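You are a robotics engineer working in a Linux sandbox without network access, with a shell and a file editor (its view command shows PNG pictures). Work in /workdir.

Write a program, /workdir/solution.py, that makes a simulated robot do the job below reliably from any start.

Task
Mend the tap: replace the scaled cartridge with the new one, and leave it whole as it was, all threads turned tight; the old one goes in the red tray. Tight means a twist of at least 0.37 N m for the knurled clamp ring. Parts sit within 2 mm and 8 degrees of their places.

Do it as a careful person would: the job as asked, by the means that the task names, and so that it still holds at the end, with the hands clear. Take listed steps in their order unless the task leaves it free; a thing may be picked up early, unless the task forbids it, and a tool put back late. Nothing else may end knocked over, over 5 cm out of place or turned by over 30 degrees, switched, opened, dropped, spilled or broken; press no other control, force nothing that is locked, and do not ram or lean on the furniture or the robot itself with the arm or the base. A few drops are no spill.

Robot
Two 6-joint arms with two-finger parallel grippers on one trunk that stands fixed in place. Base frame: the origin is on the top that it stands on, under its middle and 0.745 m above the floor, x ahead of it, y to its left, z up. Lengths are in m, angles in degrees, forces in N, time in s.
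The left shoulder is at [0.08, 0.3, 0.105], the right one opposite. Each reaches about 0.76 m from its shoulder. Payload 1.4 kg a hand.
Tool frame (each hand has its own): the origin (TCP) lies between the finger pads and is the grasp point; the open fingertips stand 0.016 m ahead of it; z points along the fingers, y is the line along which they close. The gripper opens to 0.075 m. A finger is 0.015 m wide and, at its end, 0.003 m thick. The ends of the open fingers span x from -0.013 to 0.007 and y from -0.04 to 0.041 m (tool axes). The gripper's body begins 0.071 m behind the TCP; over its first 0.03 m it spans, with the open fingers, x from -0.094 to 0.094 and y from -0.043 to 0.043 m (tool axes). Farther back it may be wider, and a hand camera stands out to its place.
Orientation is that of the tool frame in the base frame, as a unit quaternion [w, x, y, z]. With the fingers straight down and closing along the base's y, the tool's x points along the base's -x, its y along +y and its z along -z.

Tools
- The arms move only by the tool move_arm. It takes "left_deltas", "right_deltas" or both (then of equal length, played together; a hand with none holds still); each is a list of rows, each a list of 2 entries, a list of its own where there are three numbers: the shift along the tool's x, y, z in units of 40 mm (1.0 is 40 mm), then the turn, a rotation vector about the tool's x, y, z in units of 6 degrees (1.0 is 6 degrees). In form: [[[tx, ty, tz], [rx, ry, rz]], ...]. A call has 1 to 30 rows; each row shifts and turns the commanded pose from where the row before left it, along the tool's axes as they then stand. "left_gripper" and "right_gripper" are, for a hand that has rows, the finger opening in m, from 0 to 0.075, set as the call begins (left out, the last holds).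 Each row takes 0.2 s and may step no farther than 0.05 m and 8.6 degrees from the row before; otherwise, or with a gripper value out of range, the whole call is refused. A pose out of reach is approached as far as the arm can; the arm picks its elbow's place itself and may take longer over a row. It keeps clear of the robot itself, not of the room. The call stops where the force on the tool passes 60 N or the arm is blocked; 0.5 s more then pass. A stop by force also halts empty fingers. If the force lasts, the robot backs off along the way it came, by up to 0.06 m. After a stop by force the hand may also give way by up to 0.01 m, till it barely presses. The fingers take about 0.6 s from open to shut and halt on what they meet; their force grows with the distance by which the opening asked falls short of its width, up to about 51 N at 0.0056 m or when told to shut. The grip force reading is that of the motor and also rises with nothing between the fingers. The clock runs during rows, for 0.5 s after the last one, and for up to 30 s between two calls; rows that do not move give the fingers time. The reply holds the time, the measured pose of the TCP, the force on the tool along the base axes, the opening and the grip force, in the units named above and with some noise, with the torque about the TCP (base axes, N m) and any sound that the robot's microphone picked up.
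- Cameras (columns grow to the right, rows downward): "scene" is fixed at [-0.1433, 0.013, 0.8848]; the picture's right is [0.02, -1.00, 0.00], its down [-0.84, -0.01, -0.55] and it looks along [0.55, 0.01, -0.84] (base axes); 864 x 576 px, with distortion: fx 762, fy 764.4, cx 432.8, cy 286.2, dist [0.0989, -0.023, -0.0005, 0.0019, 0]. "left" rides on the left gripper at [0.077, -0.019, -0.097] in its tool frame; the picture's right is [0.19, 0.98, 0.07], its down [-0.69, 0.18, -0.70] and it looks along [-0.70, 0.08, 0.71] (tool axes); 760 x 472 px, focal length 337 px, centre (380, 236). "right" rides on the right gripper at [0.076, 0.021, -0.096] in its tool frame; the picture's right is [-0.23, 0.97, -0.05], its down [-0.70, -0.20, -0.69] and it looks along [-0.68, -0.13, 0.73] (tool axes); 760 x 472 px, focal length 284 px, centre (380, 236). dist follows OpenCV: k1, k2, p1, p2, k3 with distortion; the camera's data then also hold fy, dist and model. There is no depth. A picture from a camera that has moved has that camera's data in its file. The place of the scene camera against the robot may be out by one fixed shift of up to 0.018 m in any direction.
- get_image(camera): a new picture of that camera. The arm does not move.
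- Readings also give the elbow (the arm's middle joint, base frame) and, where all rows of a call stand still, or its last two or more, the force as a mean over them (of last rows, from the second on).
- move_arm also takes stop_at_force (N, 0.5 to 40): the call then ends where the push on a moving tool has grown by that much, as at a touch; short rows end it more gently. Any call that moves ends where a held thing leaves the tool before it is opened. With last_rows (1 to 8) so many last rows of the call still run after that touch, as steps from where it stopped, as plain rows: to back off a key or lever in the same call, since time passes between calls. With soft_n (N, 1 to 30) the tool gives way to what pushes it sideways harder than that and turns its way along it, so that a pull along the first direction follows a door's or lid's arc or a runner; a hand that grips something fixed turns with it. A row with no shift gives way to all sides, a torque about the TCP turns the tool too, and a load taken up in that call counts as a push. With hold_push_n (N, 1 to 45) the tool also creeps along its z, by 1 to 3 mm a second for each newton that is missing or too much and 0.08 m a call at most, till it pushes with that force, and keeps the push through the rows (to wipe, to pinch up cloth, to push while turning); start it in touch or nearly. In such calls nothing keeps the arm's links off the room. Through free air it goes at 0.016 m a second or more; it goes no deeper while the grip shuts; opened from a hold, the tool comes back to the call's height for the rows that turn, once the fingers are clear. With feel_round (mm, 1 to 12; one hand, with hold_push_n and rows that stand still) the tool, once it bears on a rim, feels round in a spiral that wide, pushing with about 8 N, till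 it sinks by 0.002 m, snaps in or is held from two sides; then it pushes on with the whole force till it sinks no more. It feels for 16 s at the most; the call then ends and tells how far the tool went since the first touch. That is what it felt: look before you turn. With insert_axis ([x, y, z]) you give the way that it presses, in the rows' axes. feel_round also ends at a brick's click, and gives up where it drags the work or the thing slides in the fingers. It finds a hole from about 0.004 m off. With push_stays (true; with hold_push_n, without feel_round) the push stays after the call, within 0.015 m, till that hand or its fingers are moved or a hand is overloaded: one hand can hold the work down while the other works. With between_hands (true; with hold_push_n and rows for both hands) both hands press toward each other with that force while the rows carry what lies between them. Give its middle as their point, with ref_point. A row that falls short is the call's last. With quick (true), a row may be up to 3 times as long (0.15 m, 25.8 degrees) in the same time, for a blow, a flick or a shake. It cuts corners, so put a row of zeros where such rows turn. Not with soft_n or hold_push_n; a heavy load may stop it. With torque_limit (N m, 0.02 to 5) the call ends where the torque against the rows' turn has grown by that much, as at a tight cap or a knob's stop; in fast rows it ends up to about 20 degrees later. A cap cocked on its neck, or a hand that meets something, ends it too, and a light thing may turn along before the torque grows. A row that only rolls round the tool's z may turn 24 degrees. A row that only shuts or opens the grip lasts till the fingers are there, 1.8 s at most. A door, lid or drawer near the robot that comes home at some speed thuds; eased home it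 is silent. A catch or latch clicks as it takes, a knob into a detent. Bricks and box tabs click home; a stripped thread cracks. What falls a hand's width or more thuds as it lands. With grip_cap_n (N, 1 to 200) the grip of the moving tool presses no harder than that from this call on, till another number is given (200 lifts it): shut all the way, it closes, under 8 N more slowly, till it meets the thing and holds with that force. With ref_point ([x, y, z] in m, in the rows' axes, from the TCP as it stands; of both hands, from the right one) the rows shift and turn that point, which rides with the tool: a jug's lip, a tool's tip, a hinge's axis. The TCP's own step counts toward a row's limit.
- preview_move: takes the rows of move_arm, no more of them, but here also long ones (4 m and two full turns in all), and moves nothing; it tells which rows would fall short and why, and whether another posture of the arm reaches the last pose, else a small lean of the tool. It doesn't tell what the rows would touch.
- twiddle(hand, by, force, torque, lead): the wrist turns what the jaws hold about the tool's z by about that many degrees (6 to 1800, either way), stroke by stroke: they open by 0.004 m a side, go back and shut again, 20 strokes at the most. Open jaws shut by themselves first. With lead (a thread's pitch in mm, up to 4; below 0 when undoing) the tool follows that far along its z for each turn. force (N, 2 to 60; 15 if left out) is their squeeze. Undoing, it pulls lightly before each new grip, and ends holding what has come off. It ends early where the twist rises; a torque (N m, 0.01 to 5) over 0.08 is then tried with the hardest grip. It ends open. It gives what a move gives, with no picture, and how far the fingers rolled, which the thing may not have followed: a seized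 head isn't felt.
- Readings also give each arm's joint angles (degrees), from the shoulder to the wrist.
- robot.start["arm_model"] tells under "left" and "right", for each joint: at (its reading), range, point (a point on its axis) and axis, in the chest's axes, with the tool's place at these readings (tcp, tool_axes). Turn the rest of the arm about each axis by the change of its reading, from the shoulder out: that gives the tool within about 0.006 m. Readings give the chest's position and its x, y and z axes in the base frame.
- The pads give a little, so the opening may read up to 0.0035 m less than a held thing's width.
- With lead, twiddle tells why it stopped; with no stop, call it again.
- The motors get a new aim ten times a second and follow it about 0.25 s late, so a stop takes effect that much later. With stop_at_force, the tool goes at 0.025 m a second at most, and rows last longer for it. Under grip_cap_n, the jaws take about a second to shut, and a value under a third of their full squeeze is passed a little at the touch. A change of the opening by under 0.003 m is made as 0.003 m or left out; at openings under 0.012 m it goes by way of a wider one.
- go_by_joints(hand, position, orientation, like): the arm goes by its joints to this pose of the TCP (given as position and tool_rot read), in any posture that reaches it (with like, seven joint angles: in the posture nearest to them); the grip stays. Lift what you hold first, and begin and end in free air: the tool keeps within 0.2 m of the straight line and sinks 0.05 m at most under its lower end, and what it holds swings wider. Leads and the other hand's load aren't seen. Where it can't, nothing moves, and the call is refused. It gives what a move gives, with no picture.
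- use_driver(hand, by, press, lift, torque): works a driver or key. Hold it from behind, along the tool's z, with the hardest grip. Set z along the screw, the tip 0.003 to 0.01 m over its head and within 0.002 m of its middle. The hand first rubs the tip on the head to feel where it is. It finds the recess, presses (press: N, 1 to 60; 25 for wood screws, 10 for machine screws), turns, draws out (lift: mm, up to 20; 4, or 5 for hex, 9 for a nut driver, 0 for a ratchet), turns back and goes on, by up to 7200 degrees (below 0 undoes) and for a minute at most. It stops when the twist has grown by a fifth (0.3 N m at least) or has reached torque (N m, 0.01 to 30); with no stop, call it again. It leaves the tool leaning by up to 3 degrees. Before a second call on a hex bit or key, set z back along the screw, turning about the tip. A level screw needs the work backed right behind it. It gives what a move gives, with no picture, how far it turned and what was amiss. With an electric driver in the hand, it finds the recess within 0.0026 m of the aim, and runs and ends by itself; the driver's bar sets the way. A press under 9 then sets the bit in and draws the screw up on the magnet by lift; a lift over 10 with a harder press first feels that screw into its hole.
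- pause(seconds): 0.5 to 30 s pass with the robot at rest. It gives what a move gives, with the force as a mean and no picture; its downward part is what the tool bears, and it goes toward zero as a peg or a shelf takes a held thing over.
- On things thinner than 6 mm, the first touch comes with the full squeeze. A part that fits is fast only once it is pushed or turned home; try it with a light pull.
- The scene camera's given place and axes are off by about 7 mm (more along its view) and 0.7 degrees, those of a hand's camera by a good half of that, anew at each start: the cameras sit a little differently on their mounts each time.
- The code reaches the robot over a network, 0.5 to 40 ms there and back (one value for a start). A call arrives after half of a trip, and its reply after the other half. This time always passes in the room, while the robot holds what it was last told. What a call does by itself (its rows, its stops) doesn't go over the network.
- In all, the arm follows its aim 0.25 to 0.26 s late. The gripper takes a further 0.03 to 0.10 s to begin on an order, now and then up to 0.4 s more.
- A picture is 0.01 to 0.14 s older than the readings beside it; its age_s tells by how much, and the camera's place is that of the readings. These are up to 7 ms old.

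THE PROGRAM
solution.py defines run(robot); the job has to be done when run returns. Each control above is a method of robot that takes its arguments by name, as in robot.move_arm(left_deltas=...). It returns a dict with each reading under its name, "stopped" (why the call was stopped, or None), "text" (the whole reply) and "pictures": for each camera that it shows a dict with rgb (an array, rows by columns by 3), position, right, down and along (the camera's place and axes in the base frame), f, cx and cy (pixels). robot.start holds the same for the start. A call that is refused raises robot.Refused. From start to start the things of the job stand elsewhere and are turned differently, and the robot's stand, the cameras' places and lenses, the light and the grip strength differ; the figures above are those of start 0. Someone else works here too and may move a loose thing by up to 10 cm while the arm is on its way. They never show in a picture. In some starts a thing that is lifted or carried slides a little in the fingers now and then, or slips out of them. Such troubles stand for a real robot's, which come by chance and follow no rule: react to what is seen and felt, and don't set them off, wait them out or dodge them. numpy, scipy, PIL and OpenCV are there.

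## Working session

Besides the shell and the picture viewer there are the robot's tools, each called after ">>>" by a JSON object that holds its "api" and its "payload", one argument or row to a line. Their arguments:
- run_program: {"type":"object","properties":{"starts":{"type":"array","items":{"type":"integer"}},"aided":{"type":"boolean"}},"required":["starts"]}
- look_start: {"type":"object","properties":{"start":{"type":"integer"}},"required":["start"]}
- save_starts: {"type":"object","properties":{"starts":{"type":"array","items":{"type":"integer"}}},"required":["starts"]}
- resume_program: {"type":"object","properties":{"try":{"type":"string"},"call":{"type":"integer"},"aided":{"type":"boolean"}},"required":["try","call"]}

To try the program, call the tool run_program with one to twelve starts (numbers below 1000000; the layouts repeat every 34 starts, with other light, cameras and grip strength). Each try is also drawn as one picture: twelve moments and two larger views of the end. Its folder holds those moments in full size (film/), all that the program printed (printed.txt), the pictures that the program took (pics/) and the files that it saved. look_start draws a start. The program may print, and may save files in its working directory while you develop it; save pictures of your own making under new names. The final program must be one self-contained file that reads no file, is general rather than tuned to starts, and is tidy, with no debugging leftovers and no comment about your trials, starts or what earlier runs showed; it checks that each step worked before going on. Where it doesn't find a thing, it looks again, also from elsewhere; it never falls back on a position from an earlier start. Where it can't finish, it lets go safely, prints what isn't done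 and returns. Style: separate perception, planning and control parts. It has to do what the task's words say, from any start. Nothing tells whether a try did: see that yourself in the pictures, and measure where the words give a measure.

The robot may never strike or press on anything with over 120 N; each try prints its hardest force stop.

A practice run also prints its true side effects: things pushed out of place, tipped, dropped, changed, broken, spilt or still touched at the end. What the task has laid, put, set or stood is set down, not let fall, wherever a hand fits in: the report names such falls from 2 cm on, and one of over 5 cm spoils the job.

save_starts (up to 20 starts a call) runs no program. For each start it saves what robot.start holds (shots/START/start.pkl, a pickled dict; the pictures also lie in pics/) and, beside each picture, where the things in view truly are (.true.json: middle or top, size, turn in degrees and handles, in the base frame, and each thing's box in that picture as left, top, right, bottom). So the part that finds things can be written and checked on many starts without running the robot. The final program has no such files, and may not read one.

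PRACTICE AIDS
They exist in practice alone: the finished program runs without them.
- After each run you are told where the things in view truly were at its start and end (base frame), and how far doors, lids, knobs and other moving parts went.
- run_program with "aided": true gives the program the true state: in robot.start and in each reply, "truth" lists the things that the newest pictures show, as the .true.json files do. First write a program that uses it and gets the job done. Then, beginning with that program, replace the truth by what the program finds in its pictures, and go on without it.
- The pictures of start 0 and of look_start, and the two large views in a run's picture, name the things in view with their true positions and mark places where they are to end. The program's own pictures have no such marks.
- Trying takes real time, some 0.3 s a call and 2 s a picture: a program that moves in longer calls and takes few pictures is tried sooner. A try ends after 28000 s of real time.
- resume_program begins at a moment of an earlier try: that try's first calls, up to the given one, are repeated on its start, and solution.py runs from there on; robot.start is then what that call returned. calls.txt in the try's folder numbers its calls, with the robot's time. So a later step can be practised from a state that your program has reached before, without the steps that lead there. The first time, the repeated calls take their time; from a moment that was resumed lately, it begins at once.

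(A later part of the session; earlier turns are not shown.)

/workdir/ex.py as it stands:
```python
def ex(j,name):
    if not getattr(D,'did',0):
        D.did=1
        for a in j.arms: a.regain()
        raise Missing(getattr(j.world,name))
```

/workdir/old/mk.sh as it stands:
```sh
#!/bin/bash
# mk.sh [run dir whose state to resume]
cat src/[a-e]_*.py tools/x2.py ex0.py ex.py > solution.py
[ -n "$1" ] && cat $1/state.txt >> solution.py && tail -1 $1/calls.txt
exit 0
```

```bash
cd /workdir && ls && cat mk.sh && wc -l src/*.py && ls runs | tail -30
```

```text
__pycache__
bak
ex.py
mk.sh
old
pics
runs
shots
solution.py
src
start0
tools
view
#!/bin/bash
# mk.sh            debug build      | mk.sh final
# mk.sh STATE.pkl SKIP [LAST] [FIRST-expr]   resume build
cd /workdir
if [ "$1" = final ]; then cat src/[a-j]_*.py > solution.py; python3 -m py_compile solution.py; exit; fi
cat src/[a-j]_*.py tools/snap.py tools/debug.py > solution.py; [ -n "$4" ] && cat ex.py >> solution.py
python3 - "$@" <<'P' >> solution.py
import sys,base64,zlib
a=sys.argv[1:]+['']*4
print('RESUME=%r'%(base64.b64encode(zlib.compress(open(a[0],'rb').read())).decode() if a[0] else None))
import os; print('DROPS=%s'%os.environ.get('DROPS'))
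print('SKIP=%s; LAST=%s; FIRST=%r'%(a[1] or 0,a[2] or None,a[3]))
P
python3 -m py_compile solution.py
   127 src/a_geom.py
   165 src/b_shapes.py
   274 src/c_fit.py
   190 src/d_models.py
    98 src/e_arm.py
   232 src/f_belief.py
   236 src/g_eyes.py
   371 src/h_plan.py
   191 src/i_control.py
   688 src/j_job.py
  2572 total
051_start237
052_start237
053_start52
054_start237
055_start56
055_start57
055_start58
055_start59
055_start60
055_start61
055_start62
055_start63
056_start59
057_start240
057_start241
057_start242
057_start243
057_start244
057_start245
057_start246
057_start247
057_start248
057_start249
057_start250
057_start251
058_start244
059_start244
060_start244
061_start237
062_start237
```

```bash
cd /workdir && cat src/j_job.py
```

```text
# ======================================================================================
# Skills, part 1: moving about and looking
# ======================================================================================

MIDDLE = np.array([0.32, 0.1, 0.0])  # of the space that both arms reach


class Missing(Trouble):
    """A thing is not where it was believed to be."""

    def __init__(self, thing):
        super().__init__("the " + thing.name + " is not where it was")
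        self.thing = thing


class Looking:
    def __init__(self, robot):
        self.robot, self.world = robot, World(robot.start)
        self.plan, self.tap = Planner(self.world), self.world.tap
        self.arms = []
        self.arms += [Arm(robot, self.world, hand, self.arms) for hand in self.world.hands]
        self.left, self.right = self.arms
        self.holding_tap, self.holding_joints = False, None

    def travel(self, arm, target, opening=OPEN):
        """Goes to a pose along a clear way; what the hand carries stays in its fingers."""
        opening = None if self.world.held_by(arm.hand) else opening
        arm.move(self.plan.route(arm.hand, target, opening), FAST, opening=opening)

    def rest(self, *arms):
        """Takes arms out of the way."""
        for arm in arms:
            if arm is self.right and self.holding_tap:
                self.holding_tap = False
                arm.relax()
                arm.hand.strain()
                arm.toward(raised(arm.hand.place, 0.015) @ shift(z=-0.05))
            if length(self.plan.rest(arm.hand)[:3, 3] - arm.hand.position) > 0.03:
                self.travel(arm, self.plan.rest(arm.hand))

    def view(self, name):
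        return View(self.world, name, self.robot.get_image(camera=name)["pictures"][name])

    def look(self, arm, *needed, also=()):
        """Takes a picture with a hand's camera and follows things in it; the needed ones must be there."""
        view = self.view(arm.side)
        for thing in needed:
            if view.follow(thing) is False:
                raise Missing(thing)
        for thing in filter(self.world.known, also):
            view.follow(thing)
        return view

    def outlooks(self, near):
        """Pictures of the table, at first around a position, from more and more places."""
        self.rest(self.right, self.left)
        yield self.view("scene")
        for point, arm in itertools.product((near, MIDDLE + [0, 0.2, 0], MIDDLE - [0, 0.2, 0]), self.arms):
            self.rest(self.right, self.left)
            try:
                outlook = self.plan.viewpoint(arm.hand, point * [1, 1, 0], 0.38, (0, 12, 24))
            except Unreachable:
                continue
            self.travel(arm, outlook)
            yield self.view(arm.side)
            yield self.view("scene")

    def close_ups(self, arm, thing):
        """Close pictures of a thing, each from another side."""
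        earlier = []
        for _ in range(4):
            self.travel(arm, self.plan.close_up(arm.hand, thing, earlier))
            earlier.append(unit(thing.middle - arm.hand.camera.position))
            yield self.view(arm.side)

    def inspect(self, thing):
        """Looks closely at a find until two pictures agree on how it lies, and tells whether they did."""
        on_tap, misses, finds = thing.parent is self.tap, 0, []
        arm, other = sorted(self.arms, key=lambda arm: 0 if on_tap else length(thing.middle - arm.chain.foot))
        self.rest(other)
        for view in self.close_ups(arm, thing):
            if not (view.spot_on_tap(thing) if on_tap else view.spot(thing, thing.middle, 0)):
                misses += 1
            elif any(length(thing.middle - spot) < 0.01 and thing.place[:3, 2] @ axis > 0.97 for spot, axis in finds):
                return True
            else:
                finds.append((thing.middle, thing.place[:3, 2]))
            if misses > 1 + bool(finds):
                break
        thing.lose()
        return False

    def seek(self, thing, near, radius):
        """Looks for a thing around a position. A part that was lost by the tap may have fallen back on to it."""
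        if isinstance(thing.model, Part) and length((self.tap.position - near)[:2]) < 0.1:
            thing.attach(self.tap, shift(z=thing.model.seat) @ turn(z=heading(thing.within(self.tap))), doubt(5, 5))
            if self.inspect(thing):
                return
        dismissed = []
        for count, view in enumerate(self.outlooks(near)):
            if view.spot(thing, near, radius + 0.05 * count, dismissed=dismissed):
                with contextlib.suppress(Unreachable):
                    if self.inspect(thing):
                        return
                dismissed.append(thing.middle)
        thing.parent, thing.pose = None, pose(near)
        raise Trouble("the " + thing.name + " cannot be found")

    def survey(self):
        """Finds the things, and learns how the cameras sit and how far off the arms' readings are."""
        world, confirmed = self.world, set()
        for arm in self.arms:
            self.view(arm.side).check_mount()
        for _ in range(2):
            view = self.view("scene")
            for thing in (self.tap, world.grey_tray, world.red_tray):
                if not world.known(thing):
                    view.spot(thing, MIDDLE, 1.0)
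            self.rest(self.right, self.left)
        for thing in (self.tap, world.grey_tray):
            if not world.known(thing):
                self.seek(thing, MIDDLE, 1.0)
        view = self.view("scene")
        view.spot_leaflet()
        view.spot(world.new, world.grey_tray.position, 0.2, upright=True)
        loose = (world.grey_tray, world.red_tray, world.new)
        for arm in self.arms:
            self.travel(arm, self.plan.viewpoint(arm.hand, self.tap.position + UP * 0.07, 0.32, (12, 24, 36),
                                                 self.plan.on_tap()))
            view = self.look(arm, self.tap, also=[*loose, world.leaflet])
            view.check_mount()
            confirmed |= view.confirmed
            if not world.known(world.leaflet):
                view.spot_leaflet()
        for thing in loose:
            if thing not in confirmed:
                self.seek(thing, MIDDLE, 1.0)

    def find_key(self, part):
        """Finds which way the lug of a standing cartridge points, looking from as many sides as that takes."""
        headings, scores = np.arange(0, 360, 4) * DEG, 0
        for view in self.close_ups(self.left, part):
            if view.follow(part) is False:
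                raise Missing(part)
            scores += view.key_scores(part, headings)
            best = headings[np.argmax(scores)]
            part.pose = part.pose @ turn(z=best - heading(part.place))
            part.loosen(doubt(0, (0, 0, 2)))
            if scores.max() - scores[np.abs(wrap(headings - best)) > 25 * DEG].max() > 12:
                return


# ======================================================================================
# Skills, part 2: picking up and putting down
# ======================================================================================

class Handling(Looking):
    def close_on(self, arm, part, grip):
        """Shuts the fingers, which draw the part to their middle and square it up."""
        arm.fingers(0.0)
        if not arm.holds(part):
            arm.release(part)
            raise Trouble("the fingers did not get hold of the " + part.name) if part.seated else Missing(part)
        held, pads = part.within(arm.hand), part.model.tips + 8 * MM
        if part.makeshift:
            held = nudge(as_six(held @ grip) * [1, 0, 1, 0, 1, 0]) @ inverse(grip)
        else:
            direction, lean = part.model.squared(bearing(-inverse(held)[:3, 0])), np.arctan2(-held[0, 2], -held[2, 2])
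            held = pose(apply(held, UP * pads) * [1, 0, 1]) @ inverse(leaning(direction, lean)) @ shift(z=-pads)
        self.world.hold(arm.hand, part, held)

    def grasp(self, arm, part, choose_grip):
        """Closes in on a part, starting anew whenever it turns out to be elsewhere, and takes hold of it."""
        guide = self.tap if part.seated else part
        for _ in range(6):
            grip, part.makeshift = choose_grip(arm.hand, part)
            self.travel(arm, lookout(part.place @ grip))
            self.look(arm, guide)
            if not arm.is_over(lookout(part.place @ grip), 12 * MM):
                continue
            arm.settle(lookout(part.place @ grip), 4 * MM)
            arm.slide(drawn(part.place @ grip, 16 * MM), opening=part.width + 0.025)
            self.look(arm, guide)
            if arm.is_over(drawn(part.place @ grip, 16 * MM), 6 * MM):
                arm.slide(part.place @ grip)
                arm.settle(part.place @ grip, 1.5 * MM)
                if length((part.place @ grip)[:3, 3] - arm.hand.position) < 5 * MM:
                    return self.close_on(arm, part, grip)
                arm.hand.troubled.append(arm.hand.joints)
            arm.toward(drawn(arm.hand.place, 35 * MM))
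        raise Trouble("the fingers cannot get round the " + part.name) if part.seated else Missing(part)

    def shove(self, part):
        """Pushes a part out of a tight place with shut fingers, and finds where it has come to lie."""
        self.rest(self.right, self.left)
        hand, *ends = self.plan.shove(part)
        arm, (first, last) = self.arms[self.world.hands.index(hand)], inverse(part.place) @ np.array(ends)
        self.travel(arm, part.place @ first @ pose(-45 * MM * WEDGE), 0.0)
        self.look(arm, part)
        arm.settle(part.place @ first @ pose(-30 * MM * WEDGE), 2 * MM)
        part.lose()
        with contextlib.suppress(Trouble):
            arm.slide(part.place @ first)
            arm.slide(part.place @ last, SLOW)
        with contextlib.suppress(Stopped):
            arm.toward(hand.place @ pose(-45 * MM * WEDGE))
        self.seek(part, (part.place @ last)[:3, 3], 0.15)

    def taker_of(self, part, arms):
        """The first of two arms that can grip a part properly, else the one that can do so best anyhow, or None."""
        for arm in (arms[0], *arms):
            if arm is self.right:
                self.rest(self.right, self.left)
            if self.plan.can_pick(arm.hand, part):
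                return arm
            self.rest(self.right)
        costs = [self.plan.makeshift(arm.hand, part)[0] for arm in arms]
        return arms[np.argmin(costs)] if np.isfinite(min(costs)) else None

    def pick_up(self, part, arms, choose_grip):
        """Takes a loose part, which is first pushed elsewhere if it lies badly for that. Gives the arm that has it."""
        for arm in arms:
            if part.parent is arm.hand:
                return arm
        part.fumbles += 1
        if part.fumbles % 3 == 0:
            with contextlib.suppress(Unreachable):
                self.shove(part)
        for _ in range(4):
            arm = self.taker_of(part, arms)
            if arm:
                self.grasp(arm, part, choose_grip if self.plan.can_pick(arm.hand, part) else self.plan.grip_anyhow)
                part.fumbles = 0
                arm.rise(45 * MM if part.makeshift else 25 * MM)
                return arm
            self.shove(part)
        raise Trouble("the " + part.name + " lies where it cannot be gripped")

    def set_down(self, arm, part, place, tray=None):
        """Puts a held part down at a place on the table or in a tray."""
        world = self.world
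        guide = tray or world.grey_tray
        spot = inverse(guide.place) @ place

        def target():
            return world.resting(part, guide.place @ spot) @ inverse(part.pose)

        self.travel(arm, raised(target(), 45 * MM))
        self.look(arm, *[tray] * bool(tray), also=[part] if tray else [guide, part])
        arm.slide(raised(target(), 7 * MM))
        if not arm.touch_down(target()):
            raise Trouble("nothing was felt under the " + part.name)
        there = part.place if tilt(place) > 60 * DEG else pose(part.position) @ turn(z=heading(part.place))
        settling = doubt(3, 4) if part.makeshift else doubt((1, 1, 0.5), (0.2, 0.2, 2))
        world.stand(part, world.resting(part, there), settling, inherited=(1, 1, 0, 0, 0, 1))
        arm.release(part)
        arm.back_off()
        if part.makeshift and not self.inspect(part):
            raise Missing(part)
        self.look(arm, part)

    def park(self, arm, part, taker):
        self.set_down(arm, part, self.plan.parking(arm.hand, part, taker.hand))


# ======================================================================================
# Skills, part 3: work on the tap, which the right hand holds down
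# ======================================================================================

class Fitting(Handling):
    HOLD_FORCE, TWIST_HOLD_FORCE, PULL_FORCE = 24.0, 31.0, 38.0
    TIGHT = 0.64  # N m; well above what is asked, since the joints' friction takes a part of it

    def press_tap(self, force=HOLD_FORCE):
        """Presses on the tap's plate, less hard if the robot takes its arm for blocked."""
        for share in (1, 0.85, 0.7):
            with contextlib.suppress(Stopped):
                self.right.bear([self.holding_joints], -share * force * UP)
                break
        self.world.right.strain()
        self.tap.loosen(doubt((0.7, 0.7, 0), (0, 0, 0.7)))

    def hold_tap(self):
        """The right hand presses the tap's plate to the table, and stays so."""
        arm = self.right
        for _ in range(4):
            if self.holding_tap:
                return self.press_tap()
            spot = inverse(self.tap.place) @ self.plan.hold(arm.hand)
            far, near = raised(spot, 20 * MM) @ shift(z=-70 * MM), raised(spot, 8 * MM) @ shift(z=-8 * MM)
            self.travel(arm, self.tap.place @ far, 0.0)
            self.look(arm, self.tap)
            if arm.is_over(self.tap.place @ far, 15 * MM):
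                arm.slide(self.tap.place @ near)
                self.holding_tap = True
                self.look(arm, self.tap)
                if not arm.touch_down(self.tap.place @ spot, 13 * MM):
                    break
                self.holding_joints = arm.hand.joints
        raise Missing(self.tap)

    def look_from_both_sides(self, part):
        self.look(self.left, self.tap, also=[part])
        self.look(self.right, also=[self.tap, part])

    def rise_of(self, part):
        return part.within(self.tap)[2, 3] - part.model.seat

    def over_seat(self, part, angle, rise, aside=np.eye(4)):
        """The tool's pose with a held part so far above its seat."""
        return self.tap.place @ shift(z=part.model.seat + rise) @ turn(z=angle) @ aside @ inverse(part.pose)

    # ---- parts that slide ----

    def pull_off(self, part):
        """Pulls a held part straight up, a little harder whenever it does not come."""
        arm, start, first, force = self.left, self.world.left.place, self.rise_of(part), 4.0
< truncated lines 320-371 >
...se (0,)
            way = arm.line(*(axis @ turn(z=angle * DEG) @ inverse(axis) @ target for angle in wiggle))
            arm.bear(way, -force * UP, (0.008, 3 * DEG))
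            if "snap" in arm.heard:
                return
            stalls = stalls + 1 if self.rise_of(part) > before - 3 * MM else 0
            force += 4.0 if stalls else 0.0

    def snap_home(self, part):
        """Presses on top of a part with the fingertips, which cannot slide off there, until it is heard to snap."""
        arm, on_top = self.left, self.plan.press(part)
        self.travel(arm, self.tap.place @ raised(on_top, 12 * MM), part.model.crown[1] * MM)
        self.look(arm, self.tap)
        arm.settle(self.tap.place @ raised(on_top, 5 * MM), 1 * MM)
        with contextlib.suppress(Stopped):
            for force in (3, 16, 22, 28, 34, 40, 45, 50):
                if "snap" not in arm.heard:
                    arm.bear(arm.line(self.tap.place @ on_top), -force * UP, (0.008, 3 * DEG))
        arm.relax()
        arm.back_off()
        self.look_from_both_sides(part)
        if "snap" not in arm.heard:
            raise Trouble("the " + part.name + " does not snap into place")

    def let_go_on_tap(self, part):
        """Opens the fingers round a part that the tap guides, and looks how it sits."""
        self.left.relax()
        there = shift(z=part.model.seat + max(self.rise_of(part), 0)) @ turn(z=heading(part.within(self.tap)))
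        part.attach(self.tap, there, doubt((0.7, 0.7, 3), (1, 1, 2.5)))
        self.left.release(part)
        self.left.back_off()
        self.look_from_both_sides(part)

    def confirm_seated(self, part):
        there = part.within(self.tap)
        if (self.rise_of(part) > 2.2 * MM or length(there[:2, 3]) > 2.5 * MM or tilt(there) > 4 * DEG
                or (part.model.period and abs(heading(there)) > 6 * DEG)):
            raise Trouble("the " + part.name + " does not sit in its place")
        self.world.seat(part)

    # ---- the clamp ring ----

    def ring_grip(self, direction, lean, rise):
        return self.tap.place @ shift(z=RING.seat + rise) @ RING.grip(direction, lean)

    def hand_direction(self, near):
        """The left hand's direction against the tap, within half a turn of a given one."""
        return near + wrap(bearing(-self.world.left.within(self.tap)[:3, 0]) - near)

    def ring_arc(self, last, lean, rise, end_rise):
        first = self.hand_direction(last)
        return self.left.through([self.ring_grip(first + share * (last - first), lean, rise + share * (end_rise - rise))
                                  for share in np.linspace(0, 1, 25)[1:]])

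    def reach_ring(self, direction, lean, rise):
        self.travel(self.left, lookout(self.ring_grip(direction, lean, rise)))
        self.look(self.left, self.tap)
        self.left.settle(lookout(self.ring_grip(direction, lean, rise)), 4 * MM)
        self.left.slide(self.ring_grip(direction, lean, rise + 10 * MM))

    def grip_ring(self, direction, lean, rise, force=200):
        """Swings the open hand round the ring and grips it anew."""
        arm, ring = self.left, self.world.ring
        ring.attach(self.tap, shift(z=RING.seat + rise), doubt((0.2, 0.2, 1), 0.3))
        ring.makeshift = None
        arm.move(self.ring_arc(direction, lean, rise + 3 * MM, rise), FAST)
        self.look(arm, self.tap, also=[ring])
        arm.settle(self.ring_grip(direction, lean, rise), 1.5 * MM)
        arm.fingers(0.0, force)
        if not arm.holds(ring):
            arm.release(ring)
            raise Trouble("the fingers did not get hold of the clamp ring")

    def twist_ring(self, twist):
        """Twists the gripped ring more and more, following it as it gives, and tells whether it stood that.

        It did if it came to rest under the twist, or if most of the twist lasted while the whole tap crept along.
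        """
        arm, start, axis = self.left, self.world.left.place, pose(self.tap.position)
        angles, felt = [0.0], []
        self.press_tap(self.TWIST_HOLD_FORCE)
        for count, share in enumerate(np.minimum(0.4 + 0.2 * np.arange(10), 1)):
            target = axis @ turn(z=angles[-1] + np.sign(twist) * 0.3 * DEG) @ inverse(axis) @ start
            arm.bear(arm.line(target), twist=share * twist)
            angles.append(heading(arm.hand.place @ inverse(start)))
            felt.append(arm.twist() / twist)
            at_rest = count > 3 and abs(angles[-1] - angles[-2]) < 0.7 * DEG and np.mean(felt[-2:]) > 0.75
            stood = at_rest or (count > 5 and np.mean(felt[3:]) > 0.84 - 0.022 * count)
            if stood or abs(angles[-1]) > 30 * DEG or (count > 3 and np.mean(felt[-3:]) < 0.25):
                break
        arm.relax()
        self.press_tap()
        return stood

    def free_ring(self, direction, lean, rise):
        """Loosens a tight ring with a firm twist. One caught at the start of its thread is turned in a little."""
        self.left.release(self.world.ring)
        self.press_tap()
        self.grip_ring(direction, lean, rise)
        if self.rise_of(self.world.ring) > THREAD_LENGTH / 2:
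            self.left.wind(self.ring_arc(direction - 50 * DEG, lean, rise, rise), 0.3)
        elif self.twist_ring(self.TIGHT):
            self.twist_ring(1.3 * self.TIGHT)

    def unscrew_ring(self):
        """Turns the ring stroke by stroke, and tries after each whether it lifts."""
        arm, ring = self.left, self.world.ring
        lean, low, high = self.plan.stroke()
        middle, rise = (low + high) / 2, np.clip(self.rise_of(ring), 0, THREAD_LENGTH)
        self.reach_ring(middle, lean, rise)
        for _ in range(int(7 * 2 * np.pi / (high - low))):
            self.grip_ring(low, lean, rise)
            end_rise = min(rise + (high - low) * THREAD_LEAD, THREAD_LENGTH)
            stuck = arm.wind(self.ring_arc(high, lean, rise, end_rise), 0.3)
            rise, start = min(rise + (self.hand_direction(middle) - low) * THREAD_LEAD, THREAD_LENGTH), arm.hand.place
            if stuck:
                self.free_ring(middle, lean, rise)
            elif rise > 0.6 * THREAD_LENGTH:
                arm.bear(arm.line(raised(start, 5 * MM)), 2.5 * UP)
                if arm.hand.position[2] > start[2, 3] + 4.5 * MM:
                    self.world.hold(arm.hand, ring, inverse(RING.grip(high, lean)))
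                    arm.move(self.ring_arc(middle, lean, rise + 12 * MM, RING.lift + 12 * MM), FAST)
                    return self.look(arm, self.tap, also=[ring])
            arm.release(ring)
        raise Trouble("the clamp ring does not come off")

    def screw_on_ring(self):
        """Runs the ring down with a light grip until it is snug, then tightens it. Tells whether it went home."""
        arm, ring = self.left, self.world.ring
        lean, low, high = self.plan.stroke()
        middle, rise = (low + high) / 2, np.clip(self.rise_of(ring), 0, THREAD_LENGTH)
        self.reach_ring(middle, lean, rise)
        for _ in range(int(6 * 2 * np.pi / (high - low))):
            self.grip_ring(high, lean, rise, 22)
            end_rise = max(rise - (high - low) * THREAD_LEAD, 0)
            snug = arm.wind(self.ring_arc(low, lean, rise, end_rise), 0.2, -1.5 * UP)
            rise = max(rise - (high - self.hand_direction(middle)) * THREAD_LEAD, 0)
            arm.release(ring)
            if snug:
                self.press_tap()
                self.grip_ring(middle, lean, rise)
                home = self.rise_of(ring) < THREAD_LENGTH / 2
                stood = self.twist_ring(-self.TIGHT if home else -self.TIGHT / 2)
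                arm.release(ring)
                if stood:
                    arm.back_off()
                    self.look_from_both_sides(ring)
                    return home
        return False


# ======================================================================================
# The job: each step goes on from whatever state it finds, so that it can be tried again
# ======================================================================================

class Job(Fitting):
    TRIES = 8

    def is_on_thread(self, part):
        return (part is self.world.ring and part.parent is self.tap and tilt(part.place) < Planner.UPRIGHT
                and self.rise_of(part) < THREAD_LENGTH + 3 * MM)

    def take_off(self, part):
        if part.parent is not self.tap:
            return
        self.hold_tap()
        if self.is_on_thread(part):
            return self.unscrew_ring()
        upright = tilt(part.place) < Planner.UPRIGHT
        self.grasp(self.left, part, self.plan.grip_to_remove if upright else self.plan.grip_anyhow)
        self.pull_off(part)

    def put_aside(self, part):
        self.take_off(part)
        if part.parent is self.world.left:
            self.park(self.left, part, self.left)

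    def discard(self, part):
        """Stands a part in the red tray; if the left hand cannot reach that, it leaves the part for the right one."""
        world, tray = self.world, self.world.red_tray
        self.take_off(part)
        for _ in range(4):
            if part.parent is world.table and world.inside(tray, part.position) > 0.018:
                return
            arm = self.pick_up(part, (self.right, self.left), self.plan.grip_to_remove)
            self.rest(*(other for other in self.arms if other is not arm))
            place = self.plan.tray_spot(arm.hand, part, self.holding_joints)
            if place is None:
                self.park(arm, part, self.right)
            else:
                self.set_down(arm, part, place, tray)
        raise Trouble("the " + part.name + " is not in the red tray")

    def confirm_discarded(self, part):
        """Looks whether a part is still in the red tray, and otherwise puts it there again."""
        if part.parent is self.world.table and self.world.inside(self.world.red_tray, part.position) > 0:
            self.rest(self.right, self.left)
            self.travel(self.right, self.plan.close_up(self.world.right, part, []))
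            self.look(self.right, self.world.red_tray, part)
        self.discard(part)

    def fetch(self, part):
        """Gets a part into the left hand so that it can go on the tap, and tells how it is to be turned there."""
        def choose_grip(hand, _):
            if part is self.world.new and hand is self.world.left:
                self.find_key(part)
            return self.plan.grip_to_fit(hand, part)

        for _ in range(7):
            arm = self.pick_up(part, self.arms, choose_grip)
            angle = self.plan.fitting_turn(part)
            if angle is not None:
                return angle
            self.park(arm, part, self.left)
        raise Trouble("the " + part.name + " cannot be held so that it fits")

    def put_on(self, part):
        """Slides a part on to the tap. If it is there already, it went on amiss and first comes off again."""
        if part.parent is self.tap:
            self.put_aside(part)
        angle = self.fetch(part)
        if not self.holding_tap and self.world.left.position[1] < self.tap.position[1] + 0.05:
            self.rest(self.left)
        self.hold_tap()
        self.line_up(part, angle)
        self.left.heard = ""
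        self.start_on(part, angle)
        self.push_home(part)
        self.let_go_on_tap(part)
        if part.model.crown and "snap" not in self.left.heard and self.rise_of(part) < 5 * MM:
            self.snap_home(part)

    def push_on(self, part):
        self.put_on(part)
        self.confirm_seated(part)

    def screw_on(self, ring):
        if not self.is_on_thread(ring):
            self.put_on(ring)
        self.hold_tap()
        if not (self.is_on_thread(ring) and self.screw_on_ring()):
            self.put_aside(ring)
            raise Trouble("the clamp ring does not run down its thread")
        self.confirm_seated(ring)

    def steps(self):
        world = self.world
        return [("find the tap, the trays and the new cartridge", self.survey),
                ("take off the lever", self.put_aside, world.lever),
                ("take off the dome", self.put_aside, world.dome),
                ("unscrew the clamp ring", self.put_aside, world.ring),
                ("move the old cartridge to the red tray", self.discard, world.old),
                ("fit the new cartridge", self.push_on, world.new),
                ("screw the clamp ring tight", self.screw_on, world.ring),
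                ("put on the dome", self.push_on, world.dome),
                ("put on the lever", self.push_on, world.lever),
                ("check that the old cartridge is still in the red tray", self.confirm_discarded, world.old)]

    def get_clear(self):
        """Takes the working hands up and away from whatever they were at."""
        for arm in self.arms:
            part = self.world.held_by(arm.hand)
            if part and length(part.within(self.tap)[:2, 3]) < 0.015 and self.rise_of(part) < part.model.lift:
                self.hold_tap()
                self.pull_off(part)
            elif not (arm is self.right and self.holding_tap) and self.plan.is_hemmed_in(arm.hand):
                if not part and arm.is_gripping():
                    arm.fingers(arm.hand.opening + 0.02)
                arm.rise(35 * MM)

    def recover(self, trouble):
        thing, hand = getattr(trouble, "thing", None), getattr(trouble, "hand", self.world.left)
        if not thing:
            hand.troubled.append(hand.joints)
        self.get_clear()
        self.rest(self.right, self.left)
        if thing:
            self.seek(thing, thing.position, 0.25)

    def attempt(self, action, *arguments):
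        """Does a step. After a mishap, things are put in order and the step is tried again."""
        pending = []
        for _ in range(self.TRIES):
            try:
                while pending:
                    self.recover(pending[-1])
                    pending.pop()
                return action(*arguments)
            except Trouble as trouble:
                print("Trouble:", trouble)
                pending.append(trouble)
        raise pending[-1]

    def withdraw(self):
        """Puts down what the hands still hold, and takes them away."""
        for arm in self.arms:
            part = self.world.held_by(arm.hand)
            if part:
                with contextlib.suppress(Trouble, self.robot.Refused):
                    self.get_clear()
                    self.park(arm, part, arm)
        for arm in self.arms:
            with contextlib.suppress(Trouble, self.robot.Refused):
                self.rest(arm)


def run(robot):
    job = Job(robot)
    steps = job.steps()
    try:
        while steps:
            job.attempt(*steps[0][1:])
            steps.pop(0)
        print("The tap is mended.")
    except (Trouble, robot.Refused) as trouble:
        print("Stopped:", trouble)
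        print("Not done:", "; ".join(step[0] for step in steps))
    job.withdraw()
```

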